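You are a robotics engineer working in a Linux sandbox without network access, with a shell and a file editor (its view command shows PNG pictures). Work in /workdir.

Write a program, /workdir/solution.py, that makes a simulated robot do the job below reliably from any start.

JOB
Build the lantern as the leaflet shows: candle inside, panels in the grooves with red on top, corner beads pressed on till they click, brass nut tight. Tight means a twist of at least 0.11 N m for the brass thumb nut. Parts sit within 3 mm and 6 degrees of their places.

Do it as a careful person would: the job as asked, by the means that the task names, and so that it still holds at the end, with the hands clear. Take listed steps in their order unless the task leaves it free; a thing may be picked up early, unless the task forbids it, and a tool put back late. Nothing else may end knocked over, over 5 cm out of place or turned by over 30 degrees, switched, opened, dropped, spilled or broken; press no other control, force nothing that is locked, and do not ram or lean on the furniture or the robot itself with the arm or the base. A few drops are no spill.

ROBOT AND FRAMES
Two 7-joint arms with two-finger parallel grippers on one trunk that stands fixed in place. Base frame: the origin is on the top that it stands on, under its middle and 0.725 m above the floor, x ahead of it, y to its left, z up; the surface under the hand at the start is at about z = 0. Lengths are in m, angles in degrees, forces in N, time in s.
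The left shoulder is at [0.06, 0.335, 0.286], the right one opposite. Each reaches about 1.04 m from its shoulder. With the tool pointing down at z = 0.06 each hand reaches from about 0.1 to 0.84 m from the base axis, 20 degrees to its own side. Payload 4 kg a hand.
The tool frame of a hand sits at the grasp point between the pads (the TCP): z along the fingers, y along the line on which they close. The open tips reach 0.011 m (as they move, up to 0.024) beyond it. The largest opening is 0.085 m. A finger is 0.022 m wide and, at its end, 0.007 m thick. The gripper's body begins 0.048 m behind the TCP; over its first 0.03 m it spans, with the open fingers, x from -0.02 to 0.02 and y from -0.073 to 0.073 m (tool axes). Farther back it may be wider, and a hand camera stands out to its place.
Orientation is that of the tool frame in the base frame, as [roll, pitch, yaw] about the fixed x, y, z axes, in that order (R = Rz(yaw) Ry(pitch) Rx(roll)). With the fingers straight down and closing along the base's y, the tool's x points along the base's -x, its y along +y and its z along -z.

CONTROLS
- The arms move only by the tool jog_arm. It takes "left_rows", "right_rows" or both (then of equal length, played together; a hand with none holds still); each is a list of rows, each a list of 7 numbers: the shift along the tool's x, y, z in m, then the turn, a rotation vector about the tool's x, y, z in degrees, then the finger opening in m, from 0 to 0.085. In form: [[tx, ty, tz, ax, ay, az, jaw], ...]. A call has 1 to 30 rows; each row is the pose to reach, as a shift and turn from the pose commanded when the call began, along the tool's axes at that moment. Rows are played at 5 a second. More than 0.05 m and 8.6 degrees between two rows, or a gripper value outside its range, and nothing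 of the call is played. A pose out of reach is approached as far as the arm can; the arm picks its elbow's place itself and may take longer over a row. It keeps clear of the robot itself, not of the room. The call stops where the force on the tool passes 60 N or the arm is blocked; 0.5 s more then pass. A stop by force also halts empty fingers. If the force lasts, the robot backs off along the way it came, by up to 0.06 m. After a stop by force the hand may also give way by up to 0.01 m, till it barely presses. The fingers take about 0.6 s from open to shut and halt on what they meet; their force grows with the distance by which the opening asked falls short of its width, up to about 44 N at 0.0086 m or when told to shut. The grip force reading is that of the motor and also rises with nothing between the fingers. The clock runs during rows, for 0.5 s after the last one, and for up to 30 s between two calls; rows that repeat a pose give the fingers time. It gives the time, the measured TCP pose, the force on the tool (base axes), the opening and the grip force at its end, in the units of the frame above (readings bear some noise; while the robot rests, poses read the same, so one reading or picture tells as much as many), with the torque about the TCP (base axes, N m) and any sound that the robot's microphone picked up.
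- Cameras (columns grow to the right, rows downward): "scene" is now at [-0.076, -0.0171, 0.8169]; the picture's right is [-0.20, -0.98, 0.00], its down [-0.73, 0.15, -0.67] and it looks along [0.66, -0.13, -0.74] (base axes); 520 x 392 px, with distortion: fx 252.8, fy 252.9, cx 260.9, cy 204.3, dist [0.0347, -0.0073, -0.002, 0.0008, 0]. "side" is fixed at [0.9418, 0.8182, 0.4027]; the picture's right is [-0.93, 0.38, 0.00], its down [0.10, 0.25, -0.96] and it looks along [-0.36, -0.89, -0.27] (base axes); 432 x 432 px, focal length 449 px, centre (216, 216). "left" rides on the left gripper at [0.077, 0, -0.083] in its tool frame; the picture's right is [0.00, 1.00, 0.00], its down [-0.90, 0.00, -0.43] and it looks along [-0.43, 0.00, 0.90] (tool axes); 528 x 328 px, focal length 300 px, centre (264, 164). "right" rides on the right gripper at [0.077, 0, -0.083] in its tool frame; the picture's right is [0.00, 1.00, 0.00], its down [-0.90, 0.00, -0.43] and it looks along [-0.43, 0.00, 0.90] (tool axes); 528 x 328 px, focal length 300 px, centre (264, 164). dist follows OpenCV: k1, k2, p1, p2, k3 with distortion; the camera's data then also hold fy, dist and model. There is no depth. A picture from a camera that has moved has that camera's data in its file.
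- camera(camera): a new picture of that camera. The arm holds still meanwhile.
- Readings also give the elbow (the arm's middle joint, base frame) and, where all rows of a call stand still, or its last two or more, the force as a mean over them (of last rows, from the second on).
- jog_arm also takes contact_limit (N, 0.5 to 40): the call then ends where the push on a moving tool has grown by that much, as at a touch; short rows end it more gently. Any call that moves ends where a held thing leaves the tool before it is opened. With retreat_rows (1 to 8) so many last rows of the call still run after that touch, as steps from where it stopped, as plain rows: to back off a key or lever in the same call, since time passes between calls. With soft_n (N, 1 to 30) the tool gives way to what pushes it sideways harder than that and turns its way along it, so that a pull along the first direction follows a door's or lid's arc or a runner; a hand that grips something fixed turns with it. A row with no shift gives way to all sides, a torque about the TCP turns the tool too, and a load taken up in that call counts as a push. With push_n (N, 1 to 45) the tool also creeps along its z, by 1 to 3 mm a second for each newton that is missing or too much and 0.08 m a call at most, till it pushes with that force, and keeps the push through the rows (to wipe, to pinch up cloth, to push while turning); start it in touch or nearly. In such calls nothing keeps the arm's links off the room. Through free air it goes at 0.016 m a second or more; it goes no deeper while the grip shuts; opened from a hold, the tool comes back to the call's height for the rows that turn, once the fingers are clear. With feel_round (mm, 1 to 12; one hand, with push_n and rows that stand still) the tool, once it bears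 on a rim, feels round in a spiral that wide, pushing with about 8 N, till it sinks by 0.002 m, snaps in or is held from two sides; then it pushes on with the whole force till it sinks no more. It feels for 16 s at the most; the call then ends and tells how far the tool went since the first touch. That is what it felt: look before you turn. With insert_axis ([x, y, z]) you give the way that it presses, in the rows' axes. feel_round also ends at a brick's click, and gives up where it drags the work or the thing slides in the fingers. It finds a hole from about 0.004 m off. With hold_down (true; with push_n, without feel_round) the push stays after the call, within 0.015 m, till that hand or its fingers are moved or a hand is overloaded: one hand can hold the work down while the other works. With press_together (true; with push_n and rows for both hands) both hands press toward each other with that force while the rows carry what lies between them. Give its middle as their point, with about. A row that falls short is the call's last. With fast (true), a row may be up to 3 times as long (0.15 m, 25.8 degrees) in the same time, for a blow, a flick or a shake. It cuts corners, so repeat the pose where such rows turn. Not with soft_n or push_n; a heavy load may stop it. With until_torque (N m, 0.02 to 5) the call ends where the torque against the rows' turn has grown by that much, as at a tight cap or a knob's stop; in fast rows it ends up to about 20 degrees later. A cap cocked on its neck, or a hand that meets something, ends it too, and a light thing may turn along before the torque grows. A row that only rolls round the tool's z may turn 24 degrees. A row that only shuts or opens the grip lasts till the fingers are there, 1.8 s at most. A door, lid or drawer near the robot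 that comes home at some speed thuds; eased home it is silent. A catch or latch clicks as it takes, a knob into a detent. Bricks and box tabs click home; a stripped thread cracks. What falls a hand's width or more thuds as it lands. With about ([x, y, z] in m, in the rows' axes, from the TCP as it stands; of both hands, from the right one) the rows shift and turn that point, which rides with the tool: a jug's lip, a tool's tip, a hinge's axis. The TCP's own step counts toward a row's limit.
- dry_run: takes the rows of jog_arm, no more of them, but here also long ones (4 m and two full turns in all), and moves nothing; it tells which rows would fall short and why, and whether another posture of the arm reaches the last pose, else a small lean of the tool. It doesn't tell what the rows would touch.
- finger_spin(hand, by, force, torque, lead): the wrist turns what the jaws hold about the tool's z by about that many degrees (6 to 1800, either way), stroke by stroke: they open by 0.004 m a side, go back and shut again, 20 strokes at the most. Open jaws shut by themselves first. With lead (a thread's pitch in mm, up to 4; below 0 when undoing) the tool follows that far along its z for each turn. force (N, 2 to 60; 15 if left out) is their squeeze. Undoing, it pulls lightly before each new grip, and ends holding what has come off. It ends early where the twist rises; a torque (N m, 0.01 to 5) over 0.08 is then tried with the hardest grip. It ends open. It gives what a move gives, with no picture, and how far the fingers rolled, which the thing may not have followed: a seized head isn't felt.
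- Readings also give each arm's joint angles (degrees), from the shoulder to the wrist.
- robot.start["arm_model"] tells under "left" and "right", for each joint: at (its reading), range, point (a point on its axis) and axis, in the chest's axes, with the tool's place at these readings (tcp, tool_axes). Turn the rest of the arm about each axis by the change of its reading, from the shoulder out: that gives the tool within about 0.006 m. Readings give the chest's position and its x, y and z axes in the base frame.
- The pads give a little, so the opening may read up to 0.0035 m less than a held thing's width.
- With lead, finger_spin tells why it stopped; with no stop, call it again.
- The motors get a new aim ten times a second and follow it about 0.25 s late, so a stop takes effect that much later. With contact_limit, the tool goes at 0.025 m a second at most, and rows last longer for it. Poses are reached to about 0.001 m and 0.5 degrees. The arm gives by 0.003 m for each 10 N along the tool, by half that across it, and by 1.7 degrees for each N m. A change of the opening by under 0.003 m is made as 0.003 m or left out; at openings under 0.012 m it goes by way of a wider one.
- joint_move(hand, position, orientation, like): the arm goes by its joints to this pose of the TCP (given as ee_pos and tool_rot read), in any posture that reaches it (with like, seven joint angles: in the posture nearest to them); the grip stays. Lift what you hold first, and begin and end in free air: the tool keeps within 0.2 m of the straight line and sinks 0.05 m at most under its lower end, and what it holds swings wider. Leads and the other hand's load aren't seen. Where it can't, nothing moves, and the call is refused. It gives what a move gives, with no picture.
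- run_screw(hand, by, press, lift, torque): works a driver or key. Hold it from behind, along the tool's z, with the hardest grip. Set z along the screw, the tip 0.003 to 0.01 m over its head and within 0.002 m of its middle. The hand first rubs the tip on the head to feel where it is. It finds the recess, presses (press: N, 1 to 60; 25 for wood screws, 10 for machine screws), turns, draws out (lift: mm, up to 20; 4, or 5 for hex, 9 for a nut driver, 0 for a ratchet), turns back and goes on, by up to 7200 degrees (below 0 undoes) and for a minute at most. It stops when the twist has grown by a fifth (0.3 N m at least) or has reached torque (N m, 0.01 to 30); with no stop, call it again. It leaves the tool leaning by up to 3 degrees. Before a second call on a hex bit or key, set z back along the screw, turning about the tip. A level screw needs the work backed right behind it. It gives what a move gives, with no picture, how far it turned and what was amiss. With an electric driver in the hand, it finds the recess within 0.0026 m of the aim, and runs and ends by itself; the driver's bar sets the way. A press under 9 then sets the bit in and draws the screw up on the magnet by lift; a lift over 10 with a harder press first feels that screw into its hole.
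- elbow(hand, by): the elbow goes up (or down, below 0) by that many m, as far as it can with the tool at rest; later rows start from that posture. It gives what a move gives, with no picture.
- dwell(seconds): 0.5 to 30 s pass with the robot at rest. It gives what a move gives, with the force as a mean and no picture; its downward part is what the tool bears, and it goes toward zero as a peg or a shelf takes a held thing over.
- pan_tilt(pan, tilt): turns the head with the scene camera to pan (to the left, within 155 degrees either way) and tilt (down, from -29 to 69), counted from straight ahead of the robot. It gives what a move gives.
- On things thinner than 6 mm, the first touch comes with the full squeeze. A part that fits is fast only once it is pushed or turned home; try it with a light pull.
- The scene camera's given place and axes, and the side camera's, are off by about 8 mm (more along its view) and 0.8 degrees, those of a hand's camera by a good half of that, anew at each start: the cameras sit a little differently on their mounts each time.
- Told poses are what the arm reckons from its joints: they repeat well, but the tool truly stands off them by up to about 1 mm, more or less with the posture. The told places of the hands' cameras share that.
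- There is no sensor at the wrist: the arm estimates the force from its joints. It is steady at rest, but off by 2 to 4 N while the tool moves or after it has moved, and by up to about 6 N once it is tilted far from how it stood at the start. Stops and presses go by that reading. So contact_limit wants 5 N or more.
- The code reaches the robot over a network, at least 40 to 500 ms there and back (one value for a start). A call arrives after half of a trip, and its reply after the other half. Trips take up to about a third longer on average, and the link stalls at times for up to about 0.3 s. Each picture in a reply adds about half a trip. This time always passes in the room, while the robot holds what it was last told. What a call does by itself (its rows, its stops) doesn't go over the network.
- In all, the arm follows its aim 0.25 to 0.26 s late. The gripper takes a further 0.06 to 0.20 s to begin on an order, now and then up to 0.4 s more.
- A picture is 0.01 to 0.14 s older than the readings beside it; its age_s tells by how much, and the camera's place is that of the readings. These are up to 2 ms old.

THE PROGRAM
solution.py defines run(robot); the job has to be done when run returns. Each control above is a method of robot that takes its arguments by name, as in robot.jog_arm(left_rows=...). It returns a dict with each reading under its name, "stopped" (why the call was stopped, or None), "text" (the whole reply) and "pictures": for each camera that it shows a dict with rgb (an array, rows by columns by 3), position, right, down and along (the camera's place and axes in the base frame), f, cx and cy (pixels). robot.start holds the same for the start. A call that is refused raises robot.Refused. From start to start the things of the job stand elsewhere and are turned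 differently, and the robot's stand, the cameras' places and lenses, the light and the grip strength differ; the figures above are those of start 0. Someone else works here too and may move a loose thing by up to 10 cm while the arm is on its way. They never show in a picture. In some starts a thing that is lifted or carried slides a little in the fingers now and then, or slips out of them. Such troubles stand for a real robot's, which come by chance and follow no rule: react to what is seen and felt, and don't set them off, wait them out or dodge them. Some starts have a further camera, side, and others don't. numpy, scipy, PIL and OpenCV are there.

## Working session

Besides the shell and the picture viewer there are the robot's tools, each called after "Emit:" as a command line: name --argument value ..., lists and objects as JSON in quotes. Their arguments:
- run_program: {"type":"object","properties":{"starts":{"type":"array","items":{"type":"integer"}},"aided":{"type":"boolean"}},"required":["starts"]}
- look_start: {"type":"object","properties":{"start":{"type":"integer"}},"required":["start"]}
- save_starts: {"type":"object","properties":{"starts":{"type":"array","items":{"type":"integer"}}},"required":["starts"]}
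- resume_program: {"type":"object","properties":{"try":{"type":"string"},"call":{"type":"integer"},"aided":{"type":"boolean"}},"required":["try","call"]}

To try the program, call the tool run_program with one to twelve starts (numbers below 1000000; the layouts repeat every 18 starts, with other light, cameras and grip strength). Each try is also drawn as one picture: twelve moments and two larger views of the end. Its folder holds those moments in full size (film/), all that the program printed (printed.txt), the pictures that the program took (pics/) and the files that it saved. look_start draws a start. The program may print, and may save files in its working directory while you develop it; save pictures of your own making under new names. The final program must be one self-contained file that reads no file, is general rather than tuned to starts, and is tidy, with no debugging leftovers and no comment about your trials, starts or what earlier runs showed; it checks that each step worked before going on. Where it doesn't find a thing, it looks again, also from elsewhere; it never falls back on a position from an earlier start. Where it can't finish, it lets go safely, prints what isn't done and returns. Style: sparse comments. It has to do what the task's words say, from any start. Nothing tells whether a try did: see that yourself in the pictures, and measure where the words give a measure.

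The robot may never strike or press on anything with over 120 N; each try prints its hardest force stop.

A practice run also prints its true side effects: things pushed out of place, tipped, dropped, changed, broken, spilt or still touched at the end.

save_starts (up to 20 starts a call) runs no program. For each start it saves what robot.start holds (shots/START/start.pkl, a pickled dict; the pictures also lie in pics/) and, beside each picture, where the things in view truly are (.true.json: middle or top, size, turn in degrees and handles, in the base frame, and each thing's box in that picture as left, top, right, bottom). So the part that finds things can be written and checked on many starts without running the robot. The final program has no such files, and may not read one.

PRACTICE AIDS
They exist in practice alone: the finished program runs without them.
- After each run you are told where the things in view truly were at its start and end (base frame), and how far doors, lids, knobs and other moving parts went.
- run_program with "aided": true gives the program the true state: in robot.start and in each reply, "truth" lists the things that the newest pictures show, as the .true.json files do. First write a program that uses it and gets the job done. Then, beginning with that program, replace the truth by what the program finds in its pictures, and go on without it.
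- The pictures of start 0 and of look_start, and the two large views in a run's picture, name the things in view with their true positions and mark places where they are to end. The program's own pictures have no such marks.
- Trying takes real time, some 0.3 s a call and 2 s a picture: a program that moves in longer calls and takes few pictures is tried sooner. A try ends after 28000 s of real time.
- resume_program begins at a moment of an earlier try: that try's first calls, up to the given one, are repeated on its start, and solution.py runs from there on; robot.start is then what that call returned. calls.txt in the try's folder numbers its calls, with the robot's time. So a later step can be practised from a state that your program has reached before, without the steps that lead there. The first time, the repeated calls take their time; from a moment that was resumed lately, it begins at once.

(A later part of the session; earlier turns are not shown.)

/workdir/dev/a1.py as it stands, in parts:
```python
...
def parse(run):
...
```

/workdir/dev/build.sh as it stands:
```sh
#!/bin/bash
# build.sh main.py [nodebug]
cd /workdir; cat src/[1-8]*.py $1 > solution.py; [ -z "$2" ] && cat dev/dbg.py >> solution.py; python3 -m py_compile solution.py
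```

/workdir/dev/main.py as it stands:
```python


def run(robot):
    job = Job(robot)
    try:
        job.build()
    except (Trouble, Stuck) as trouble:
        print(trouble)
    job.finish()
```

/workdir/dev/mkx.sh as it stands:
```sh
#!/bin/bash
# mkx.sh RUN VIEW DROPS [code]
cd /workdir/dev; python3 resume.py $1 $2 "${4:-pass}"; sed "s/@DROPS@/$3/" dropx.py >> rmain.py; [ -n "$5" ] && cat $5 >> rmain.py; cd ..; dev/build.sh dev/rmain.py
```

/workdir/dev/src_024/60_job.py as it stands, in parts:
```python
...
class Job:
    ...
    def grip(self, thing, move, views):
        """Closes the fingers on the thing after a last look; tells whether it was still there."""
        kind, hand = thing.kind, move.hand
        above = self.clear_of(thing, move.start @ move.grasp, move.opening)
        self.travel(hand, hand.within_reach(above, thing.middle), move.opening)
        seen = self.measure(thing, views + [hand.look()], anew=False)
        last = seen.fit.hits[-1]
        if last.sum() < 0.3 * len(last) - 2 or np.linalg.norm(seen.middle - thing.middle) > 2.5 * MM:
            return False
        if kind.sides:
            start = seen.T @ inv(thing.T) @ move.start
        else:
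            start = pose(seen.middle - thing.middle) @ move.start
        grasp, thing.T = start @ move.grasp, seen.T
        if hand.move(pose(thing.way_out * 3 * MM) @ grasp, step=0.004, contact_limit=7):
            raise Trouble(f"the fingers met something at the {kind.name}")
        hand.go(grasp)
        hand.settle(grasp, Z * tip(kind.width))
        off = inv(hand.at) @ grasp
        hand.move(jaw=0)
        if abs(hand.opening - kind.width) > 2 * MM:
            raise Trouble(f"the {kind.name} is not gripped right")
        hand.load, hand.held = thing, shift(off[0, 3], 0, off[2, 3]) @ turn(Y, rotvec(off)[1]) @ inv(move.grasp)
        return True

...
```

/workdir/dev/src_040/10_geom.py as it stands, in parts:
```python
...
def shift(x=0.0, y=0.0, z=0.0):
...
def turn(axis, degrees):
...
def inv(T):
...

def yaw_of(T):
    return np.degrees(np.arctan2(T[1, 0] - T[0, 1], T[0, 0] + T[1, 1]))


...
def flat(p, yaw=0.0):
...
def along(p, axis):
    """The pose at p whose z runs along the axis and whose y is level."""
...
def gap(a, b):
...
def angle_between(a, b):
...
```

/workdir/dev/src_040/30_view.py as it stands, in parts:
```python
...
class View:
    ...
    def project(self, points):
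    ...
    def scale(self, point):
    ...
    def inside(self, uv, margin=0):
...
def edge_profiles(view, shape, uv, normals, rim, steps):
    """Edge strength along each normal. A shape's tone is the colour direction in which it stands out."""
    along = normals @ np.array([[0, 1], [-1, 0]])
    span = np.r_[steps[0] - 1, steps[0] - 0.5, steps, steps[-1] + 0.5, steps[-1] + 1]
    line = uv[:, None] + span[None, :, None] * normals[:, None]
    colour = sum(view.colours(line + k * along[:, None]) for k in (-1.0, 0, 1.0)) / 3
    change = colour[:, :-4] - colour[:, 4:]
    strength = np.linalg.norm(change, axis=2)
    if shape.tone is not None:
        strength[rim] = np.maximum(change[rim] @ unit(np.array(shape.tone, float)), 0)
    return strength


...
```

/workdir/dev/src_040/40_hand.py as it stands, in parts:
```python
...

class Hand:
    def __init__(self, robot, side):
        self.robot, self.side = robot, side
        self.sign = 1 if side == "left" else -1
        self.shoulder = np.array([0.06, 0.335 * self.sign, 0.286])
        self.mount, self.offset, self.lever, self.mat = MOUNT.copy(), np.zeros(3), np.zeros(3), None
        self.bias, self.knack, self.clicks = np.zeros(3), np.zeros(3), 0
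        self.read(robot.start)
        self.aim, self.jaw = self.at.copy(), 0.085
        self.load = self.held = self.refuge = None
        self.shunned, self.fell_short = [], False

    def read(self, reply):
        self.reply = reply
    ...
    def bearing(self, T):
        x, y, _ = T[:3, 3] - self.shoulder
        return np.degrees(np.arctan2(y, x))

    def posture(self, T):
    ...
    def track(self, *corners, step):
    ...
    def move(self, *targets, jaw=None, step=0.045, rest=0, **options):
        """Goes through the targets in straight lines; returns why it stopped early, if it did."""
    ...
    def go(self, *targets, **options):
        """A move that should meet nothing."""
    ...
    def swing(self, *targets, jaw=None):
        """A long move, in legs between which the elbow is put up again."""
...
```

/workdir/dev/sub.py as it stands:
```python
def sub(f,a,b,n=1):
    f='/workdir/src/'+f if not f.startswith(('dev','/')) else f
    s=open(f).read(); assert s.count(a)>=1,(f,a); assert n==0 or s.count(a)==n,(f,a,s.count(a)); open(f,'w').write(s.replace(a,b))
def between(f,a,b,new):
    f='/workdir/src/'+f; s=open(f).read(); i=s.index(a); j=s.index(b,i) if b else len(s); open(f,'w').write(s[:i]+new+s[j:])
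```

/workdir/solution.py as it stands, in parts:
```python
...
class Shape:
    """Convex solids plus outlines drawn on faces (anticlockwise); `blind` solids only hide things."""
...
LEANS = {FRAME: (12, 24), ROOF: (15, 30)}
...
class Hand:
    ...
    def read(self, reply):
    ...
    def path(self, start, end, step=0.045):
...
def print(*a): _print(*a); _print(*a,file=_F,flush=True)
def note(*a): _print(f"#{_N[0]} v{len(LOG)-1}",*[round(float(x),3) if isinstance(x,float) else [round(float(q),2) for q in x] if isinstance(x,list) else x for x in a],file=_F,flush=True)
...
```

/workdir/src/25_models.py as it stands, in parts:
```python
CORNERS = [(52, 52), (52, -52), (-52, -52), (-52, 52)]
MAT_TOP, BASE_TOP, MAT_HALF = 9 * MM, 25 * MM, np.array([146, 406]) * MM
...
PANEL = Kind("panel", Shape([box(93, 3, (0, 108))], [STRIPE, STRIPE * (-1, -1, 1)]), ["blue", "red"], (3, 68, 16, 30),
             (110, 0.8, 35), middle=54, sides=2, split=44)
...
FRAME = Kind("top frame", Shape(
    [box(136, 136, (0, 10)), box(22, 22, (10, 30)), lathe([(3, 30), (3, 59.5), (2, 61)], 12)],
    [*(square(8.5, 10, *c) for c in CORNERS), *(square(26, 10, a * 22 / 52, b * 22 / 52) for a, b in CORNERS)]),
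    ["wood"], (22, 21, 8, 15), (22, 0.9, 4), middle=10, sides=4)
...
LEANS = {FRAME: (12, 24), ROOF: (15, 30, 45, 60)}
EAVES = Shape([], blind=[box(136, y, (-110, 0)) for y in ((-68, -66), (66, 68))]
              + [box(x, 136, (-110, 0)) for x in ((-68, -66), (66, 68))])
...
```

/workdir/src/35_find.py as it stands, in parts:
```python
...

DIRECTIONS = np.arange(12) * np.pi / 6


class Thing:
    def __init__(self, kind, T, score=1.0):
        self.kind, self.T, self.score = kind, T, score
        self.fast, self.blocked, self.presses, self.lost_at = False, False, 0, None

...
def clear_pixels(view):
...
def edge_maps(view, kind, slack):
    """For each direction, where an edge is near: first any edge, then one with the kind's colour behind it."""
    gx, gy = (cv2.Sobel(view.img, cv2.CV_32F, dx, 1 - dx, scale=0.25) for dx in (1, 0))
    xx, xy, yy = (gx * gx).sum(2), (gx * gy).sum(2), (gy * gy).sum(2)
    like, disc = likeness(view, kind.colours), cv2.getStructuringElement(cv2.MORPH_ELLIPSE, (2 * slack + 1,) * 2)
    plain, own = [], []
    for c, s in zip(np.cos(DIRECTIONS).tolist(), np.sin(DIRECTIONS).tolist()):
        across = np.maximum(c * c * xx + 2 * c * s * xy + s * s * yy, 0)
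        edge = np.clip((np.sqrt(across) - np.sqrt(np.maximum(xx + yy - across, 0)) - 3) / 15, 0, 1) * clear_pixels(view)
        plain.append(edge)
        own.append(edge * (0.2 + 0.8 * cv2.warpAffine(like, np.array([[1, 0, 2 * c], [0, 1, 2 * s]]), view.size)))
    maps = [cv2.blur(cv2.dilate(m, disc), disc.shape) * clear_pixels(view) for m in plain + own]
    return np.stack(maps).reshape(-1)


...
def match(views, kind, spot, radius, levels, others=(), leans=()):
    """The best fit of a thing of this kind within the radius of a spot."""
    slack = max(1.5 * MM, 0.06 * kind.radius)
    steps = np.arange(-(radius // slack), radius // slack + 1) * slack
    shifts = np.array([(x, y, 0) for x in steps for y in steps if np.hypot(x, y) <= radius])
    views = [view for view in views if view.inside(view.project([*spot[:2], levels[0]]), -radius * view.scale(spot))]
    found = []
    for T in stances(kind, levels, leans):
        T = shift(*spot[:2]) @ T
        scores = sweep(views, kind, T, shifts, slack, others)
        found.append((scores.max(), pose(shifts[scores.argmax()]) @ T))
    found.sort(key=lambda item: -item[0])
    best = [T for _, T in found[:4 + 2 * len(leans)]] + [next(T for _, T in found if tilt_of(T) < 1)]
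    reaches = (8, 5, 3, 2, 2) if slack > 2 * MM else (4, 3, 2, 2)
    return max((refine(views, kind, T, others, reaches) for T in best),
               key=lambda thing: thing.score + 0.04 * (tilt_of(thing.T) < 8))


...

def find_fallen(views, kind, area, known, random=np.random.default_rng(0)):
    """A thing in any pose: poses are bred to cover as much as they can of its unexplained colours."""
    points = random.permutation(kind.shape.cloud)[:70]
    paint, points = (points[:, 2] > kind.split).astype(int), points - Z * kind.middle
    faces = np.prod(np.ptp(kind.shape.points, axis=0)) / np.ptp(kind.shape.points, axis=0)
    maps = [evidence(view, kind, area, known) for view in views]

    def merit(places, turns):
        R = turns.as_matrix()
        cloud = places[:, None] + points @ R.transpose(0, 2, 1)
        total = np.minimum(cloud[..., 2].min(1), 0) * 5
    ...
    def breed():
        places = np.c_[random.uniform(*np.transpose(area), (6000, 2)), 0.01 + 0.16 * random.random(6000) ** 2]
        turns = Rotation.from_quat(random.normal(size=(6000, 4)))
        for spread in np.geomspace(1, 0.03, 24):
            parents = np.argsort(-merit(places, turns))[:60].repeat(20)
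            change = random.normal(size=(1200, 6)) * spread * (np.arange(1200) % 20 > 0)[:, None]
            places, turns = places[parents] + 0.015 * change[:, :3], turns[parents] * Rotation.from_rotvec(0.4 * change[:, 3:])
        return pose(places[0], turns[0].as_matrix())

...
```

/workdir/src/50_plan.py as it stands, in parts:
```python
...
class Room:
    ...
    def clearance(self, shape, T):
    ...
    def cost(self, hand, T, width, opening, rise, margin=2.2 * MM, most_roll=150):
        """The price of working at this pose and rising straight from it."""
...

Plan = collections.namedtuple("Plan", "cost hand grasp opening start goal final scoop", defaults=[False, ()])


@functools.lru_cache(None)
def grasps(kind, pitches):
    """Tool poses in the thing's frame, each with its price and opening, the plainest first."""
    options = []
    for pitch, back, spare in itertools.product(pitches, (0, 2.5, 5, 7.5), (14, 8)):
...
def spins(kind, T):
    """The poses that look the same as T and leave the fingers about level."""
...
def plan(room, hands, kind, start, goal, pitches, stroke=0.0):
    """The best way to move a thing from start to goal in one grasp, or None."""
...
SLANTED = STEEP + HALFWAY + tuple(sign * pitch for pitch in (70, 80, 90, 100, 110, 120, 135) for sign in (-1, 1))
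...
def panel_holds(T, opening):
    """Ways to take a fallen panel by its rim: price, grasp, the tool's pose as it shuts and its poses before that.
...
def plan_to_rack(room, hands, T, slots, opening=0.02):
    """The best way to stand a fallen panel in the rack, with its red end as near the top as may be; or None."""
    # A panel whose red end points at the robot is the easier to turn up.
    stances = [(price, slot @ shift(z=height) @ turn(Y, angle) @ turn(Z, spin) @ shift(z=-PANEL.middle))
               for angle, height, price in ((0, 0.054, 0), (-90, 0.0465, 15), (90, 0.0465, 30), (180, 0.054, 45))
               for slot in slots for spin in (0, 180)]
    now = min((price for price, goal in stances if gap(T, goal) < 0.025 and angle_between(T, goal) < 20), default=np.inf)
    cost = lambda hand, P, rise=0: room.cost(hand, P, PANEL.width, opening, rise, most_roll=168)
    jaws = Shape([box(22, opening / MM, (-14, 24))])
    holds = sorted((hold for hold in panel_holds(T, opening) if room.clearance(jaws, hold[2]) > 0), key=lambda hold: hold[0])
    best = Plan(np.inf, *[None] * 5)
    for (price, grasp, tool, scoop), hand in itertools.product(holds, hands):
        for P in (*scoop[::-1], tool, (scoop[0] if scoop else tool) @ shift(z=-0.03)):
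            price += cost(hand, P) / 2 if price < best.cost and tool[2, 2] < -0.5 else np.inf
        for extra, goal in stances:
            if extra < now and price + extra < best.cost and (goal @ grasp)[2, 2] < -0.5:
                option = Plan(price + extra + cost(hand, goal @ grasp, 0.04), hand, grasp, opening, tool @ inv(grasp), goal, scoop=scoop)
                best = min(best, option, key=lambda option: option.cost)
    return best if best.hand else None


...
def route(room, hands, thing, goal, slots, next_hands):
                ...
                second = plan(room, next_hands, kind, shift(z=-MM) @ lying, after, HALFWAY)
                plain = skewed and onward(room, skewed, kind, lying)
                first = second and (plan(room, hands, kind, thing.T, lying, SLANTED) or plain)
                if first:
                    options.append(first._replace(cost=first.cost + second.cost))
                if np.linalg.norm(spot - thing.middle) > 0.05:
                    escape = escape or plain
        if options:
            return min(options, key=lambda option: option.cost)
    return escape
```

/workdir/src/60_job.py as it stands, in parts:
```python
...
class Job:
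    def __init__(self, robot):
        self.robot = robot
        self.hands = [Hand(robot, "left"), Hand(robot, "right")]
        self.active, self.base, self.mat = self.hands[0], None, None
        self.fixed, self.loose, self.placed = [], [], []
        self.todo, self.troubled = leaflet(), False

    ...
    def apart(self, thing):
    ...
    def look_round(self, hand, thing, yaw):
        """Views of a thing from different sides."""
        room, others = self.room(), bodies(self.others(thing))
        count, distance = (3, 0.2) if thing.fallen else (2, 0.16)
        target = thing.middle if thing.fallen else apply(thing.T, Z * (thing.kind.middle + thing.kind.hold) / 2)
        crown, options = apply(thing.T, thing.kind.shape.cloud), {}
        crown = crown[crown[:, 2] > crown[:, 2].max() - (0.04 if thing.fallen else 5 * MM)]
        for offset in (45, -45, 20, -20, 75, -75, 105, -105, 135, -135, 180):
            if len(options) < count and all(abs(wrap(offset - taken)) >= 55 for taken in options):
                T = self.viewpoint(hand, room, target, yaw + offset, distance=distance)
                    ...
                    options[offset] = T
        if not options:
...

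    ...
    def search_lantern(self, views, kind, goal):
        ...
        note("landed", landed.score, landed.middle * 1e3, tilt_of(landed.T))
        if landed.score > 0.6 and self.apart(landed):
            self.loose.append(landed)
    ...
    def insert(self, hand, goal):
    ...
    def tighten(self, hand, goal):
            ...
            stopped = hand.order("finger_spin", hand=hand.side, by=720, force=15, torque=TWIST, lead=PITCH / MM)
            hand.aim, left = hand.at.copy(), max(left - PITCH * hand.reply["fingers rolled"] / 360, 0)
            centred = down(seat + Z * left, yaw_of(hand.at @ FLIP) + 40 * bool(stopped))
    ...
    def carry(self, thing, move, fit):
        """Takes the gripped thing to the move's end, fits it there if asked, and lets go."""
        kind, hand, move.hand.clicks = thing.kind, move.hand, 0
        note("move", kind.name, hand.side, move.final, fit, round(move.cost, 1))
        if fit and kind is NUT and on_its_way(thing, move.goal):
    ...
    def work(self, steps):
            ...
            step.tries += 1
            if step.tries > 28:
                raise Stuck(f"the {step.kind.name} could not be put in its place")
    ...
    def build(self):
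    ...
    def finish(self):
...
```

View /workdir/v/a.png

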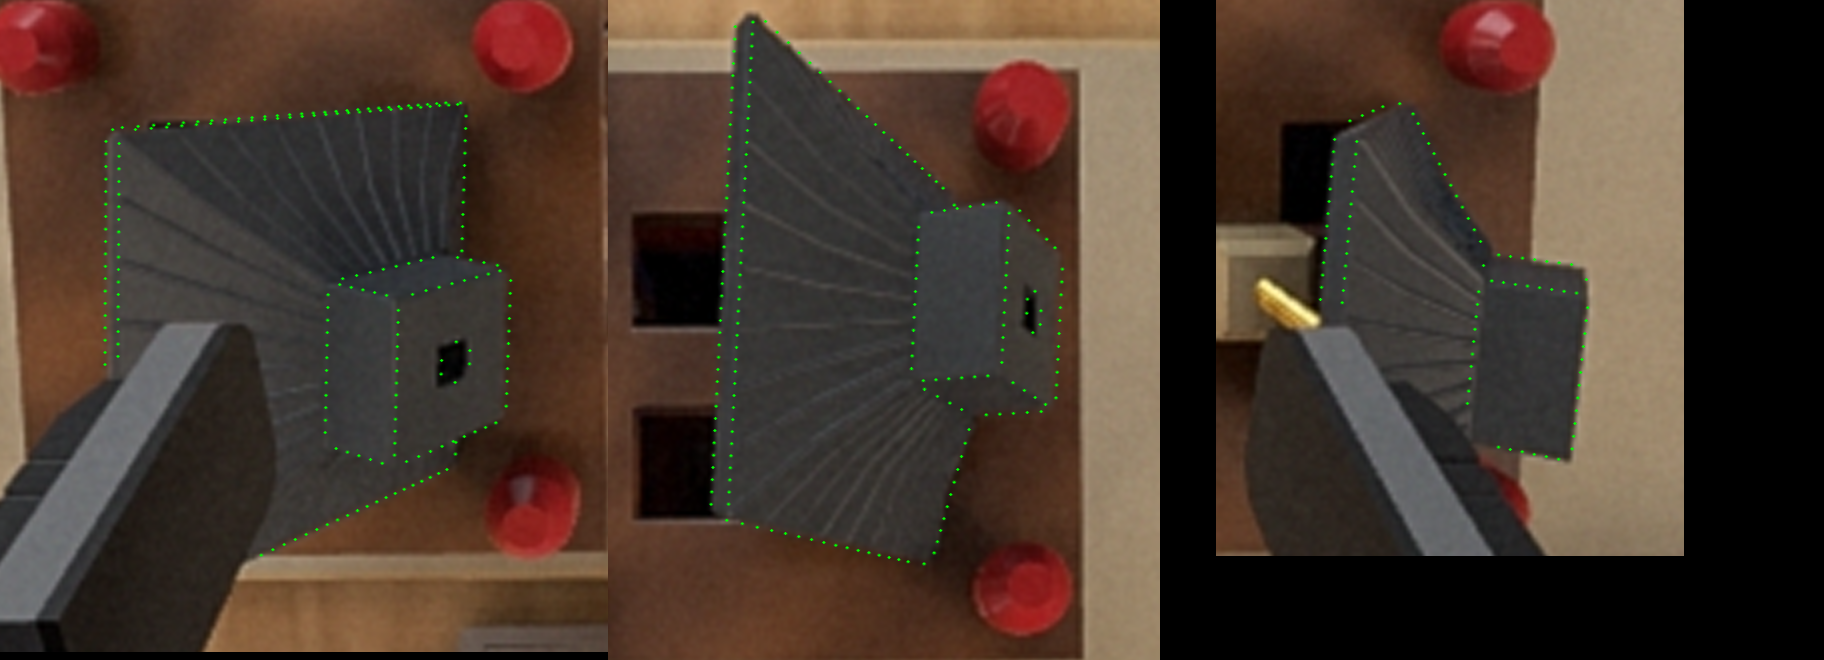

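```bash
cd /workdir; python3 - <<'E'
import sys; sys.path.insert(0,'dev')
from sub import sub
sub('src/60_job.py','if landed.score > 0.6 and self.apart(landed):','if landed.score > (0.5 if kind in LEANS else 0.6) and self.apart(landed):')
E
cd dev; cat dropx.py; ./mkx.sh 040_start93 100 "[13,11,13,14]"; sed -i 's/step.tries > 28/step.tries > 14/; s/^PER=1/PER=2/' ../solution.py; grep -n "LEANS" ../solution.py
```

```text
import os
PER=1
DROPS=list(@DROPS@)
_play=Hand.play; _ins=Job.insert; _cnt=[None]
def _p(self,poses,jaw,**o):
    if _cnt[0] is not None and self.load:
        k=_cnt[0]
        if k>=len(poses): _cnt[0]-=len(poses)
        else:
            _cnt[0]=None
            rows=[[*map(float,(inv(self.aim)@T)[:3,3]),*map(float,rotvec(inv(self.aim)@T)),float(jaw if i<k else self.load.kind.width+0.006)] for i,T in enumerate(poses[:k+4])]
            self.order("jog_arm",**{self.side+"_rows":rows}); self.aim=self.at.copy(); self.jaw=rows[-1][6]
            self.load.lost_at,self.load=self.at[:3,3],None
            raise Trouble("dropped on purpose")
    return _play(self,poses,jaw,**o)
def _i2(self,hand,goal):
    st=self.todo[0]; st.drops=getattr(st,'drops',0)+1
    if DROPS and st.drops<=int(os.environ.get('PER',PER)): _cnt[0]=DROPS.pop(0)
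    try: return _ins(self,hand,goal)
    finally: _cnt[0]=None
Hand.play=_p; Job.insert=_i2
view 100 is call 475 -> resume at call 474
220:LEANS = {FRAME: (12, 24), ROOF: (15, 30, 45, 60)}
632:            found.append(match(views, kind, T[:3, 3], 0.012, [level], bodies(known), LEANS.get(kind, ())))
1333:            levels = goal[2, 3] + np.array([-0.01, 0, 0.01, 0.022]) if kind in LEANS else top[2:]
1334:            landed = match(views, kind, top, 0.07, levels, others, LEANS.get(kind, ()))Traceback (most recent call last):
  File "<stdin>", line 3, in <module>
  File "/workdir/dev/sub.py", line 3, in sub
    s=open(f).read(); assert s.count(a)>=1,(f,a); assert n==0 or s.count(a)==n,(f,a,s.count(a)); open(f,'w').write(s.replace(a,b))
      ~~~~^^^
FileNotFoundError: [Errno 2] No such file or directory: '/workdir/src/src/60_job.py'
```

Emit:
resume_program --try "040_start93" --call 475

```text
start 93: the program ran to its end; ended at 1180 s after 132 calls; force stops 0; side effects: none; picture: runs/048_start93/film.png
truly, at the start (base frame, m): battery candle middle [0.573, 0.153, 0.04], turned 142.0 degrees; grooved post middle [0.585, 0.205, 0.083], turned 90.0 degrees; grooved post middle [0.585, 0.265, 0.083], turned 90.0 degrees; grooved post middle [0.585, 0.325, 0.083], turned 90.0 degrees; grooved post middle [0.585, 0.385, 0.083], turned 90.0 degrees; red and blue panel middle [0.445, 0.214, 0.063], turned 180.0 degrees; red and blue panel middle [0.445, 0.27, 0.063], turned 180.0 degrees; red and blue panel middle [0.445, 0.326, 0.063], turned 180.0 degrees; red and blue panel middle [0.445, 0.382, 0.063], turned 180.0 degrees; top frame middle [0.436, -0.146, 0.04], turned 5.0 degrees; lantern roof middle [0.424, -0.334, 0.029], turned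 -134.0 degrees; red corner bead middle [0.563, -0.085, 0.019], turned -114.0 degrees; red corner bead middle [0.623, -0.017, 0.019], turned -48.0 degrees; red corner bead middle [0.63, -0.307, 0.019], turned 108.0 degrees; red corner bead middle [0.617, -0.392, 0.019], turned -10.0 degrees; brass thumb nut middle [0.52, -0.383, 0.024], turned 71.0 degrees
truly, at the end (base frame, m): grooved post middle [0.552, 0.067, 0.085], turned 180.0 degrees; grooved post middle [0.552, -0.037, 0.085], turned -180.0 degrees; grooved post middle [0.448, -0.037, 0.085], turned -180.0 degrees; grooved post middle [0.448, 0.067, 0.085], turned 90.0 degrees; red and blue panel middle [0.499, -0.037, 0.079], turned 179.0 degrees; red and blue panel middle [0.552, 0.014, 0.079], turned 89.0 degrees; red and blue panel middle [0.448, 0.016, 0.079], turned 89.0 degrees; top frame middle [0.5, 0.015, 0.166], turned -1.0 degrees; lantern roof middle [0.5, 0.015, 0.165], turned -90.0 degrees; red corner bead middle [0.552, -0.037, 0.155], turned -84.0 degrees; red corner bead middle [0.552, 0.067, 0.155], turned -62.0 degrees; red corner bead middle [0.448, -0.037, 0.155], turned 152.0 degrees; red corner bead middle [0.448, 0.067, 0.155], turned 27.0 degrees; brass thumb nut middle [0.5, 0.015, 0.199], turned 134.0 degrees; ginger sweet carton back flap middle [0.285, 0.645, 0.215], turned to 106.0 degrees (shut 0.0, open 108.0); ginger sweet carton left flap middle [0.376, 0.78, 0.216], turned to 100.0 degrees (shut 0.0, open 108.0)
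truly, parts that move: ginger sweet carton back flap turns from 0 (shut) to 108 (open) degrees: 106 at the start, 106 to 106 on the way, 106 at the end; ginger sweet carton left flap turns from 0 (shut) to 108 (open) degrees: 100 at the start, 100 to 100 on the way, 100 at the end
dropped on purpose; looking again
dropped on purpose; looking again
dropped on purpose; looking again
```

```bash
cd /workdir; python3 - <<'E'
import sys; sys.path.insert(0,'dev')
from sub import sub
sub('60_job.py','if landed.score > 0.6 and self.apart(landed):','if landed.score > (0.5 if kind in LEANS else 0.6) and self.apart(landed):')
E
grep -n "landed.score" src/60_job.py; grep -v '^  \.' runs/048_start93/trace.txt | cut -c1-170
```

```text
293:        if landed.score < 0.6 and goal[2, 3] > 0.1:
296:        note("landed", landed.score, landed.middle * 1e3, tilt_of(landed.T))
297:        if landed.score > (0.5 if kind in LEANS else 0.6) and self.apart(landed):
#5 v1 seen roof 0.76 [ 424.3 -333.9   25.1] 0.146 [0.74, 0.8]
#7 v2 seen roof 0.74 [ 424.2 -334.    25.2] 0.112 [0.72, 0.81, 0.71]
#10 v2 move roof right True True 0.0
dropped on purpose; looking again
#21 v5 base 0.257 515 [-0.8  0.1] 0.47
#21 v5 landed 0.726 [498.7  15.4 162.1] 0.247
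#26 v7 seen roof 0.72 [499.2  15.4 161.4] 0.566 [0.66, 0.8]
#26 v7 placed roof [-0.6  0.1  1.5] [-0.3  0.1  1.4] 1.386
#31 v9 seen nut 0.76 [ 519.9 -382.8   20.9] 0.0 [0.81, 0.8]
#33 v10 seen nut 0.77 [ 520.  -382.7   21. ] 0.0 [0.83, 0.8, 0.75]
#38 v10 move nut right True True 0.7
dropped on purpose; looking again
#49 v13 base 0.676 52 [0.6 0.1] -0.174
#49 v13 landed 0.006 [429.5   2.6 156. ] 0.163
#49 v13 fallen nut 0.784 [503.8 -93.6  18.6] 0.512
#53 v15 seen nut 0.79 [503.9 -93.2  20.4] 0.0 [0.87, 0.8]
#55 v16 seen nut 0.76 [504.  -93.3  20.5] 0.0 [0.86, 0.79, 0.7]
#58 v16 move nut right False False 1.2
#62 v17 load nut 0.0 0 [ 0.2  0.1 -0.1 -0.   0.   0.4  0. ] [0.72, 0.72, 0.72, 0.34, 0.26, 0.24] 59
#72 v19 seen nut 0.75 [ 499.2 -144.1   20.8] 0.0 [0.82, 0.77]
#74 v20 seen nut 0.73 [ 499.3 -144.2   20.7] 0.0 [0.8, 0.74, 0.74]
#78 v20 move nut right True True 0.7
#81 v21 load nut -0.003 0 [ 2.5  0.3 -0.   0.   0.  -0.  -0. ] [0.64, 0.63, 0.62, 0.28, 0.2, 0.16] 40
dropped on purpose; looking again
#91 v24 base 0.69 53 [-0.1 -0.2] -0.26
#91 v24 landed 0.005 [429.5   3.5 156.5] 0.298
#91 v24 fallen nut 0.699 [499.1  15.3 203. ] 0.313
#97 v26 seen nut 0.7 [499.2  14.7 203.4] 0.0 [0.72, 0.75]
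#99 v27 seen nut 0.7 [499.2  14.6 203.4] 0.0 [0.75, 0.71, 0.71]
#102 v27 move nut left True True 0.7
#116 v27 twist 0.27 0.5 0.33
#123 v27 twist 0.27 0.62 0.2
#130 v29 seen nut 0.75 [500.1  15.7 196.2] 0.0 [0.81, 0.79]
#130 v29 placed nut [0.4 0.4 0.2] [0.4 0.4 0.2] 0.0
```

```bash
cd /workdir; cat dev/resume.py; grep -v '^  \.' runs/047_start93/trace.txt | head -8 | cut -c1-150; sed -n 474,500p runs/047_start93/calls.txt | cut -c1-110
```

```text
"""resume.py RUN VIEW [SKIP] -> dev/rmain.py restoring the state logged with that view"""
from tools import *
H,V=load(sys.argv[1]); k=int(sys.argv[2]); e=V[k].e
last={v.side:v.e for v in V}
if len(last)<2: last={**{v.side:v.e for v in load(os.environ.get('FULL','011'))[1]},**last}
st=dict(hands={s:(last[s]['mount'].tolist(),last[s]['offset'].tolist(),last[s]['mat'].tolist(),last[s].get('bias',np.zeros(3)).tolist(),last[s].get('lever',np.zeros(3)).tolist()) for s in last},base=e['base'].tolist(),things=[(n,T.tolist(),g) for n,T,g in e['things']],active=e['side'])
open('/workdir/dev/rmain.py','w').write(f'''
ST={st!r}
def run(robot):
    job=Job(robot); K={{k.name:k for k in [*KIT,BASE]}}; job.mat=job.base=np.array(ST['base'])
    for h in job.hands:
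        h.mount,h.offset,h.mat,h.bias,h.lever=map(np.array,ST['hands'][h.side]); h.read(robot.start); h.aim=h.at.copy(); h.jaw=min(h.opening,.085)
        if h.side==ST['active']: job.active=h
    for n,T,g in ST['things']:
        T=np.array(T); getattr(job,g).append(Thing(K.get(n) or RACKS[POST if T[0,3]>job.base[0,3] else PANEL],T))
    job.todo=leaflet()[len(job.placed):]
    {sys.argv[3] if len(sys.argv)>3 else 'pass'}
    try: job.work(job.todo)
    except (Trouble,Stuck) as t: print(t)
    job.finish()
''')
print('view',k,'is call',e['call'],'-> resume at call',e['call']-1)
#5 v1 seen roof 0.78 [ 424.2 -334.    25.4] 0.121 [0.76, 0.82]
#7 v2 seen roof 0.76 [ 424.3 -334.1   25.3] 0.169 [0.76, 0.81, 0.73]
#11 v2 move roof right True True 0.0
dropped on purpose; looking again
#22 v5 base 0.8 53 [-0.  1.] 0.05
#22 v5 landed 0.327 [494.2 -15.6 172.2] 18.983
#22 v5 fallen roof 0.28 [500.8   5.1 198.1] 17.091
#22 v5 fallen roof 0.284 [499.5   5.7 197.2] 15.838
474 804.2 s jog_arm
475 804.4 s camera
476 805.3 s jog_arm
477 805.4 s camera
478 807.9 s jog_arm
479 809.0 s jog_arm
480 809.1 s camera
481 811.5 s jog_arm
482 811.6 s camera
483 813.6 s jog_arm
484 814.4 s jog_arm
485 815.3 s jog_arm
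486 817.0 s jog_arm
487 818.3 s jog_arm
488 822.4 s jog_arm
489 823.8 s jog_arm
490 825.1 s jog_arm
491 826.5 s jog_arm
492 828.2 s jog_arm
493 828.3 s camera
494 830.0 s jog_arm
495 830.1 s camera
496 832.6 s jog_arm
497 832.7 s camera
498 866.8 s jog_arm
499 866.9 s camera
500 868.8 s jog_arm
```

```bash
cd /workdir/dev; FULL=040_start93 python3 resume.py 047_start93 3 "job.troubled=True; [setattr(t,'lost_at',job.base[:3,3]) for t in job.loose if t.kind is ROOF]"; cd ..; dev/build.sh dev/rmain.py; sed -i 's/step.tries > 28/step.tries > 10/' solution.py
```

```text
view 3 is call 18 -> resume at call 17
```

Emit:
resume_program --try "047_start93" --call 492

```text
start 93: the program ran to its end; ended at 1162 s after 76 calls; force stops 0; side effects: none; picture: runs/049_start93/film.png
truly, at the start (base frame, m): battery candle middle [0.573, 0.153, 0.04], turned 142.0 degrees; grooved post middle [0.585, 0.205, 0.083], turned 90.0 degrees; grooved post middle [0.585, 0.265, 0.083], turned 90.0 degrees; grooved post middle [0.585, 0.325, 0.083], turned 90.0 degrees; grooved post middle [0.585, 0.385, 0.083], turned 90.0 degrees; red and blue panel middle [0.445, 0.214, 0.063], turned 180.0 degrees; red and blue panel middle [0.445, 0.27, 0.063], turned 180.0 degrees; red and blue panel middle [0.445, 0.326, 0.063], turned 180.0 degrees; red and blue panel middle [0.445, 0.382, 0.063], turned 180.0 degrees; top frame middle [0.436, -0.146, 0.04], turned 5.0 degrees; lantern roof middle [0.424, -0.334, 0.029], turned -134.0 degrees; red corner bead middle [0.563, -0.085, 0.019], turned -114.0 degrees; red corner bead middle [0.623, -0.017, 0.019], turned -48.0 degrees; red corner bead middle [0.63, -0.307, 0.019], turned 108.0 degrees; red corner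 bead middle [0.617, -0.392, 0.019], turned -10.0 degrees; brass thumb nut middle [0.52, -0.383, 0.024], turned 71.0 degrees
truly, at the end (base frame, m): grooved post middle [0.552, 0.067, 0.085], turned -180.0 degrees; grooved post middle [0.552, -0.037, 0.085], turned -180.0 degrees; grooved post middle [0.448, -0.037, 0.085], turned -180.0 degrees; grooved post middle [0.448, 0.067, 0.085], turned 90.0 degrees; red and blue panel middle [0.499, -0.037, 0.079], turned 179.0 degrees; red and blue panel middle [0.552, 0.014, 0.079], turned 89.0 degrees; red and blue panel middle [0.448, 0.016, 0.079], turned 89.0 degrees; top frame middle [0.5, 0.015, 0.166], turned -1.0 degrees; lantern roof middle [0.5, 0.015, 0.165], turned -1.0 degrees; red corner bead middle [0.552, -0.037, 0.155], turned -84.0 degrees; red corner bead middle [0.552, 0.067, 0.155], turned -62.0 degrees; red corner bead middle [0.448, -0.037, 0.155], turned 152.0 degrees; red corner bead middle [0.448, 0.067, 0.155], turned 27.0 degrees; brass thumb nut middle [0.5, 0.015, 0.199], turned 43.0 degrees; ginger sweet carton back flap middle [0.285, 0.645, 0.215], turned to 106.0 degrees (shut 0.0, open 108.0); ginger sweet carton left flap middle [0.376, 0.78, 0.216], turned to 100.0 degrees (shut 0.0, open 108.0)
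truly, parts that move: ginger sweet carton back flap turns from 0 (shut) to 108 (open) degrees: 106 at the start, 106 to 106 on the way, 106 at the end; ginger sweet carton left flap turns from 0 (shut) to 108 (open) degrees: 100 at the start, 100 to 100 on the way, 100 at the end
```

```bash
cd /workdir; python3 -m pyflakes --version 2>&1 | head -1; python3 -m pycodestyle --version 2>&1 | head -1; cp -r src dev/src_049
cat > dev/final.sh <<'E'
#!/bin/bash
cd /workdir; cat src/[1-8]*.py dev/main.py | grep -v '^ *note(' | python3 -c "
import sys,re
sys.stdout.write(re.sub(r'\n{4,}','\n\n\n',sys.stdin.read()))" > solution.py; python3 -m py_compile solution.py
E
chmod +x dev/final.sh; dev/final.sh; awk 'length>120{print FILENAME":"FNR": "length}' solution.py | wc -l; for f in src/*.py; do awk -v f=$f 'length>120 && !/^ *note\(/{print f":"FNR": "$0}' $f; done
python3 - <<'E'
import ast,re,collections
src=open('/workdir/solution.py').read(); t=ast.parse(src)
names=collections.Counter(re.findall(r'[A-Za-z_]\w*',src))
for n in ast.walk(t):
    if isinstance(n,(ast.FunctionDef,ast.ClassDef)) and names[n.name]<2: print('unused def',n.name)
    if isinstance(n,ast.Name) and isinstance(n.ctx,ast.Store) and names[n.id]<2: print('unused name',n.id)
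loads={n.attr for n in ast.walk(t) if isinstance(n,ast.Attribute) and isinstance(n.ctx,ast.Load)}
print('attrs never read',{n.attr for n in ast.walk(t) if isinstance(n,ast.Attribute) and isinstance(n.ctx,ast.Store)}-loads)
for f in ast.walk(t):
    if isinstance(f,ast.FunctionDef):
        st={n.id for n in ast.walk(f) if isinstance(n,ast.Name) and isinstance(n.ctx,ast.Store)}|{a.arg for a in f.args.args}
        ld={n.id for n in ast.walk(f) if isinstance(n,ast.Name) and isinstance(n.ctx,ast.Load)}
        if st-ld-{'_'}: print(f.name,st-ld)
E
```

```text
python3.13: No module named pyflakes
python3.13: No module named pycodestyle
16
src/10_geom.py:69:     return flat(p, np.degrees(np.arctan2(axis[1], axis[0]))) @ turn(Y, np.degrees(np.arctan2(np.hypot(*axis[:2]), axis[2])))
src/35_find.py:102:     thing = Thing(kind, T, fit.quality * fit.count / (fit.count + 6) * min(1.0, like / area / (0.7 if kind is PANEL else 0.5)))
src/35_find.py:213:             places, turns = places[parents] + 0.015 * change[:, :3], turns[parents] * Rotation.from_rotvec(0.4 * change[:, 3:])
src/40_hand.py:154:         if not self.load and (self.fell_short or self.joints[5] < 0 or abs(self.joints[0]) > 100 and self.joints[1] < 0):
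src/50_plan.py:141:     now = min((price for price, goal in stances if gap(T, goal) < 0.025 and angle_between(T, goal) < 20), default=np.inf)
src/50_plan.py:144:     holds = sorted((hold for hold in panel_holds(T, opening) if room.clearance(jaws, hold[2]) > 0), key=lambda hold: hold[0])
src/50_plan.py:151:                 option = Plan(price + extra + cost(hand, goal @ grasp, 0.04), hand, grasp, opening, tool @ inv(grasp), goal, scoop=scoop)
src/50_plan.py:168:             first = hand.within_reach(down(spot + Z * tip(0), np.degrees(np.arctan2(out[1], out[0])) + side), spot, 0.02)
src/50_plan.py:169:             costs = list(itertools.takewhile(np.isfinite, (room.cost(hand, P @ first, 0, 0, 0.03) for P in [np.eye(4), *ways])))
src/50_plan.py:197:                 best = min(best, Plan(cost, hand, grasp, opening, tool @ inv(grasp), None), key=lambda option: option.cost)
src/50_plan.py:203:     cost, T = min(((room.cost(move.hand, T @ move.grasp, kind.width, move.opening, 0.03), T) for T in spins(kind, goal)),
src/60_job.py:130:         hand.swing(*map(reachable, hand.track(hand.aim, first, *level, last, target, step=0.04)[1:] or [target]), jaw=jaw)
src/60_job.py:245:                 if T is not None and hidden(apply(T, MOUNT[:3, 3]), crown, others).mean() < (0.6 if thing.fallen else 0.3):
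src/60_job.py:417:         way = (-1.7, -3.3, 4), (1.1, -3.3, 4), (1.1, -3.5, 2.7), (1.1, -4, 1.5), (1.1, -5, 0.7), (1.1, -6, 0), (0, -10, 0)
src/60_job.py:454:             hand.go(shift(z=max(goal[2, 3] + kind.stroke - (hand.aim @ hand.held)[2, 3], 0) + 0.01) @ hand.aim, step=0.01)
src/60_job.py:657:             now, then = (plan(room, self.hands, thing.kind, thing.T, thing.T, SLANTED) for room in (self.room(thing), later))
unused def run
attrs never read set()
overhead {'self'}
viewpoint {'self'}
clear_of {'self'}
lower {'self'}
try_twist {'_', 'self'}
```

```bash
cd /workdir; python3 - <<'E'
import sys; sys.path.insert(0,'dev')
from sub import sub
f='10_geom.py'
sub(f,'''    return flat(p, np.degrees(np.arctan2(axis[1], axis[0]))) @ turn(Y, np.degrees(np.arctan2(np.hypot(*axis[:2]), axis[2])))''',
'''    return flat(p, azimuth(axis)) @ turn(Y, np.degrees(np.arctan2(np.hypot(*axis[:2]), axis[2])))''')
sub(f,'''def yaw_of(T):''','''def azimuth(v):
    return np.degrees(np.arctan2(v[1], v[0]))


def yaw_of(T):''')
f='25_models.py'
sub(f,'''CORNERS = [(52''','''# ---------------------------------------------------------------- the kit and the gripper

CORNERS = [(52''')
sub(f,'''LEANS = {FRAME''','''# How far the wide parts may lean where they have come down on other things.
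LEANS = {FRAME''')
sub(f,'''EAVES = Shape(''','''# The space under the top frame's rim, which the hand keeps out of.
EAVES = Shape(''')
f='30_view.py'
sub(f,'''    along = normals @ np.array([[0, 1], [-1, 0]])
''','''    tangents = normals @ np.array([[0, 1], [-1, 0]])
''')
sub(f,'line + k * along[:, None]','line + k * tangents[:, None]')
f='35_find.py'
sub(f,'''DIRECTIONS = np.arange(12) * np.pi / 6
''','''DIRECTIONS = np.arange(12) * np.pi / 6
RANDOM = np.random.default_rng(0)
''')
sub(f,'''    def __init__(self, kind, T, score=1.0):
        self.kind, self.T, self.score = kind, T, score''','''    def __init__(self, kind, T, score=1.0, fit=None):
        self.kind, self.T, self.score, self.fit = kind, T, score, fit''')
sub(f,'''    thing = Thing(kind, T, fit.quality * fit.count / (fit.count + 6) * min(1.0, like / area / (0.7 if kind is PANEL else 0.5)))
    thing.fit = fit
    return thing
''','''    colour = min(1.0, like / area / (0.7 if kind is PANEL else 0.5))
    return Thing(kind, T, fit.quality * fit.count / (fit.count + 6) * colour, fit)
''')
sub(f,'''    views = [view for view in views if view.inside(view.project([*spot[:2], levels[0]]), -radius * view.scale(spot))]
''','''    views = [view for view in views
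             if view.inside(view.project([*spot[:2], levels[0]]), -radius * view.scale(spot))] or views
''')
sub(f,'def find_fallen(views, kind, area, known, random=np.random.default_rng(0)):','def find_fallen(views, kind, area, known):')
sub(f,'random.permutation','RANDOM.permutation'); sub(f,'random.uniform','RANDOM.uniform'); sub(f,'random.random(','RANDOM.random('); sub(f,'random.normal','RANDOM.normal',2)
sub(f,'''            places, turns = places[parents] + 0.015 * change[:, :3], turns[parents] * Rotation.from_rotvec(0.4 * change[:, 3:])
''','''            places = places[parents] + 0.015 * change[:, :3]
            turns = turns[parents] * Rotation.from_rotvec(0.4 * change[:, 3:])
''')
sub(f,'''        edge = np.clip((np.sqrt(across) - np.sqrt(np.maximum(xx + yy - across, 0)) - 3) / 15, 0, 1) * clear_pixels(view)
''','''        contrast = np.sqrt(across) - np.sqrt(np.maximum(xx + yy - across, 0))
        edge = np.clip((contrast - 3) / 15, 0, 1) * clear_pixels(view)
''')
f='40_hand.py'
sub(f,'''class Hand:
    def __init__''','''class Hand:
    """One arm. `aim` is its commanded pose, `at` its measured one and `held` the load's pose in the tool frame.

    `bias` brings its readings into the frame shared with the other arm; `knack` is the offset at which posts go in."""

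    def __init__''')
sub(f,'self.load = self.held = self.refuge = None','self.load = self.held = self.refuge = self.base = None')
sub(f,'''        x, y, _ = T[:3, 3] - self.shoulder
        return np.degrees(np.arctan2(y, x))
''','''        return azimuth(T[:3, 3] - self.shoulder)
''')
sub(f,'''        if not self.load and (self.fell_short or self.joints[5] < 0 or abs(self.joints[0]) > 100 and self.joints[1] < 0):
''','''        backwards = self.joints[5] < 0 or abs(self.joints[0]) > 100 and self.joints[1] < 0
        if not self.load and (self.fell_short or backwards):
''')
f='50_plan.py'
sub(f,'''final scoop", defaults=[False, ()])
''','''final scoop", defaults=[False, ()])
NO_PLAN = Plan(np.inf, *[None] * 5)


def cheapest(*plans):
    return min(plans, key=lambda option: option.cost)
''')
sub(f,'best = Plan(np.inf, *[None] * 5)','best = NO_PLAN',2)
sub(f,'''    stances = [(price, slot''','''    ends = [(price, slot''')
sub(f,'''               for angle, height, price in ((0, 0.054, 0), (-90, 0.0465, 15), (90, 0.0465, 30), (180, 0.054, 45))
               for slot in slots for spin in (0, 180)]
    now = min((price for price, goal in stances if gap(T, goal) < 0.025 and angle_between(T, goal) < 20), default=np.inf)
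''','''            for angle, height, price in ((0, 0.054, 0), (-90, 0.0465, 15), (90, 0.0465, 30), (180, 0.054, 45))
            for slot in slots for spin in (0, 180)]
    now = min((price for price, goal in ends if gap(T, goal) < 0.025 and angle_between(T, goal) < 20), default=np.inf)
''')
sub(f,'for extra, goal in stances:','for extra, goal in ends:')
sub(f,'''    holds = sorted((hold for hold in panel_holds(T, opening) if room.clearance(jaws, hold[2]) > 0), key=lambda hold: hold[0])
''','''    holds = [hold for hold in panel_holds(T, opening) if room.clearance(jaws, hold[2]) > 0]
    holds.sort(key=lambda hold: hold[0])
''')
sub(f,'''                option = Plan(price + extra + cost(hand, goal @ grasp, 0.04), hand, grasp, opening, tool @ inv(grasp), goal, scoop=scoop)
                best = min(best, option, key=lambda option: option.cost)
''','''                total = price + extra + cost(hand, goal @ grasp, 0.04)
                best = cheapest(best, Plan(total, hand, grasp, opening, tool @ inv(grasp), goal, scoop=scoop))
''')
sub(f,'np.degrees(np.arctan2(out[1], out[0])) + side','azimuth(out) + side')
sub(f,'''            costs = list(itertools.takewhile(np.isfinite, (room.cost(hand, P @ first, 0, 0, 0.03) for P in [np.eye(4), *ways])))
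''','''            costs = (room.cost(hand, P @ first, 0, 0, 0.03) for P in [np.eye(4), *ways])
            costs = list(itertools.takewhile(np.isfinite, costs))
''')
sub(f,'''best = min(best, Plan(cost, hand, grasp, opening, tool @ inv(grasp), None), key=lambda option: option.cost)''','''best = cheapest(best, Plan(cost, hand, grasp, opening, tool @ inv(grasp), None))''')
sub(f,'''    cost, T = min(((room.cost(move.hand, T @ move.grasp, kind.width, move.opening, 0.03), T) for T in spins(kind, goal)),
                  key=lambda option: option[0])
    return move._replace(cost=move.cost + cost, goal=T) if np.isfinite(cost) else None
''','''    cost = lambda T: move.cost + room.cost(move.hand, T @ move.grasp, kind.width, move.opening, 0.03)
    best = cheapest(NO_PLAN, *(move._replace(cost=cost(T), goal=T) for T in spins(kind, goal)))
    return best if best.hand else None
''')
sub(f,'return min(options, key=lambda option: option.cost)','return cheapest(*options)')
f='60_job.py'
sub(f,'''        self.robot = robot
        self.hands''','''        self.hands''')
sub(f,'''        hand.swing(*map(reachable, hand.track(hand.aim, first, *level, last, target, step=0.04)[1:] or [target]), jaw=jaw)
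''','''        way = hand.track(hand.aim, first, *level, last, target, step=0.04)[1:] or [target]
        hand.swing(*map(reachable, way), jaw=jaw)
''')
sub(f,'count, distance = (3, 0.2) if thing.fallen else (2, 0.16)','count, distance, most_hidden = (3, 0.2, 0.6) if thing.fallen else (2, 0.16, 0.3)')
sub(f,'.mean() < (0.6 if thing.fallen else 0.3):','.mean() < most_hidden:')
sub(f,'''        way = (-1.7, -3.3, 4), (1.1, -3.3, 4), (1.1, -3.5, 2.7), (1.1, -4, 1.5), (1.1, -5, 0.7), (1.1, -6, 0), (0, -10, 0)
''','''        way = [(-1.7, -3.3, 4), (1.1, -3.3, 4), (1.1, -3.5, 2.7), (1.1, -4, 1.5), (1.1, -5, 0.7), (1.1, -6, 0),
               (0, -10, 0)]
''')
sub(f,'''            hand.go(shift(z=max(goal[2, 3] + kind.stroke - (hand.aim @ hand.held)[2, 3], 0) + 0.01) @ hand.aim, step=0.01)
''','''            sunk = max(goal[2, 3] + kind.stroke - (hand.aim @ hand.held)[2, 3], 0)
            hand.go(shift(z=sunk + 0.01) @ hand.aim, step=0.01)
''')
sub(f,'''            now, then = (plan(room, self.hands, thing.kind, thing.T, thing.T, SLANTED) for room in (self.room(thing), later))
''','''            now, then = (plan(room, self.hands, thing.kind, thing.T, thing.T, SLANTED)
                         for room in (self.room(thing), later))
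''')
sub(f,'hand.reply["fingers rolled"]','hand.reply.get("fingers rolled", 0)')
sub(f,'''        kind, hand, move.hand.clicks = thing.kind, move.hand, 0
''','''        kind, hand = thing.kind, move.hand
        hand.clicks = 0
''')
E
cat > dev/main.py <<'E'


def run(robot):
    job = Job(robot)
    try:
        job.build()
    except (Trouble, Stuck) as trouble:
        print(trouble)
    except Exception as error:
        print(f"stopped by an error: {error!r}")
    job.finish()
E
dev/final.sh; awk 'length>120{print FNR": "length}' solution.py; wc -l solution.py; grep -n "note\|print(" solution.py; cat dev/p3.py | head -20; cat dev/sumr.sh dev/tr.sh
```

```text
1733 solution.py
1126:            print(f"{trouble}; looking again")
1695:                print(f"{trouble}; looking again")
1720:            print(trouble)
1722:            print("not done:", ", ".join(step.kind.name for step in self.todo))
1730:        print(trouble)
1732:        print(f"stopped by an error: {error!r}")
from scenes import *
def desc(p,t):
    g=p.grasp; ang=np.degrees(np.arctan2(-g[0,2],-g[2,2])); 
    return f"{p.hand.side[0]}{p.cost:.0f}{'S' if p.scoop else 'g'}{ang:.0f}/t{tilt_of(p.start@g@FLIP):.0f}>k{tilt_of(p.goal)/90:.0f}t{tilt_of(p.goal@g@FLIP):.0f}"
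rng=np.random.default_rng(int(sys.argv[1]))
def settle_flat(room,T):
    return T
for s in map(int,sys.argv[2:]):
  for n in (0,2):
    job=scene(s); steps=job.todo
    for st in steps[:5+n]:
        t=job.nearest(st.kind,job.base@st.place); job.loose.remove(t); t.T=job.base@st.place; job.placed.append(t)
    G=job.base@steps[5+n].place; t=job.nearest(PANEL,G); room=job.room(t); o=[]
    for it in range(5000):
        if len(o)>=3: break
        c=job.base[:3,3]*(1,1,0)+(rng.uniform(-.12,.12),rng.uniform(-.15,.2),MAT_TOP+1.5*MM)
        t.T=flat(c,rng.uniform(0,360))@turn(X,90)@shift(z=-.054)
        if room.clearance(Shape([box(93,24,(0,108))]),t.T)<-.003 or cKDTree(room.points[:,:2]).query(c[:2])[0]<.04: continue
        t0=time.time(); q=f"({(t.middle-job.base[:3,3])[0]*1e3:.0f},{(t.middle-job.base[:3,3])[1]*1e3:.0f} y{np.degrees(np.arctan2(t.T[1,2],t.T[0,2])):.0f})"
        for i in range(10):
#!/bin/bash
for r in "$@"; do echo "== $r"; grep -v "^  \." $r/trace.txt | awk '
$3=="cal"{print "cal",$4,$5,$6,$7,$8,$9,$10,$11; next}
$3=="move"{printf "\n %s %s %s%s:", $1,$4,substr($5,1,1),($6=="True"||$7=="True")?"":"*"; next}
$3=="left"{printf " %.1f", $NF; next}
$3=="perch"{printf " p%.1f", $NF; next}
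$3=="load"{ if ($5!="0.0" && $6!="0.0") printf " slid%s", ($4=="top")?$6:$5; next}
$3=="pressed"{printf " click%s/%.1f/%s", $4,$5,$NF; next}
$3=="twist"{printf " tw%s/%s/%s", $4,$5,$6; next}
$3=="placed"{n=split($0,a,/[][]/); printf " => [%s] %.1f", a[4], $NF; next}
$3=="seen"{next}
{printf "\n%s", substr($0,1,110)}'; echo; echo "elbow calls: $(grep -c ' elbow ' $r/trace.txt) leant: $(grep -c leant $r/trace.txt) min ez: $(grep -o 'ez0\.[0-9]*' $r/trace.txt | sort | head -1) max sw: $(grep -o ' sw-\?[0-9]*' $r/trace.txt | tr -d ' sw-' | sort -n | tail -1)"; done
#!/bin/bash
grep -v "^  \." /workdir/runs/$1/trace.txt | grep -v " check \| load \| base " | cut -c1-130 | awk '$3=="left"{printf " %.1f", $NF; next}{printf "\n%s",$0}'; echo
```

```bash
cd /workdir; dev/build.sh dev/main.py; cp -r src dev/src_050; tail -3 solution.py
```

```text
    finally:
        for e in LOG: e['rgb']=cv2.imencode('.png',e['rgb'])[1]
        _pk.dump(LOG,open('log.pkl','wb'))
```

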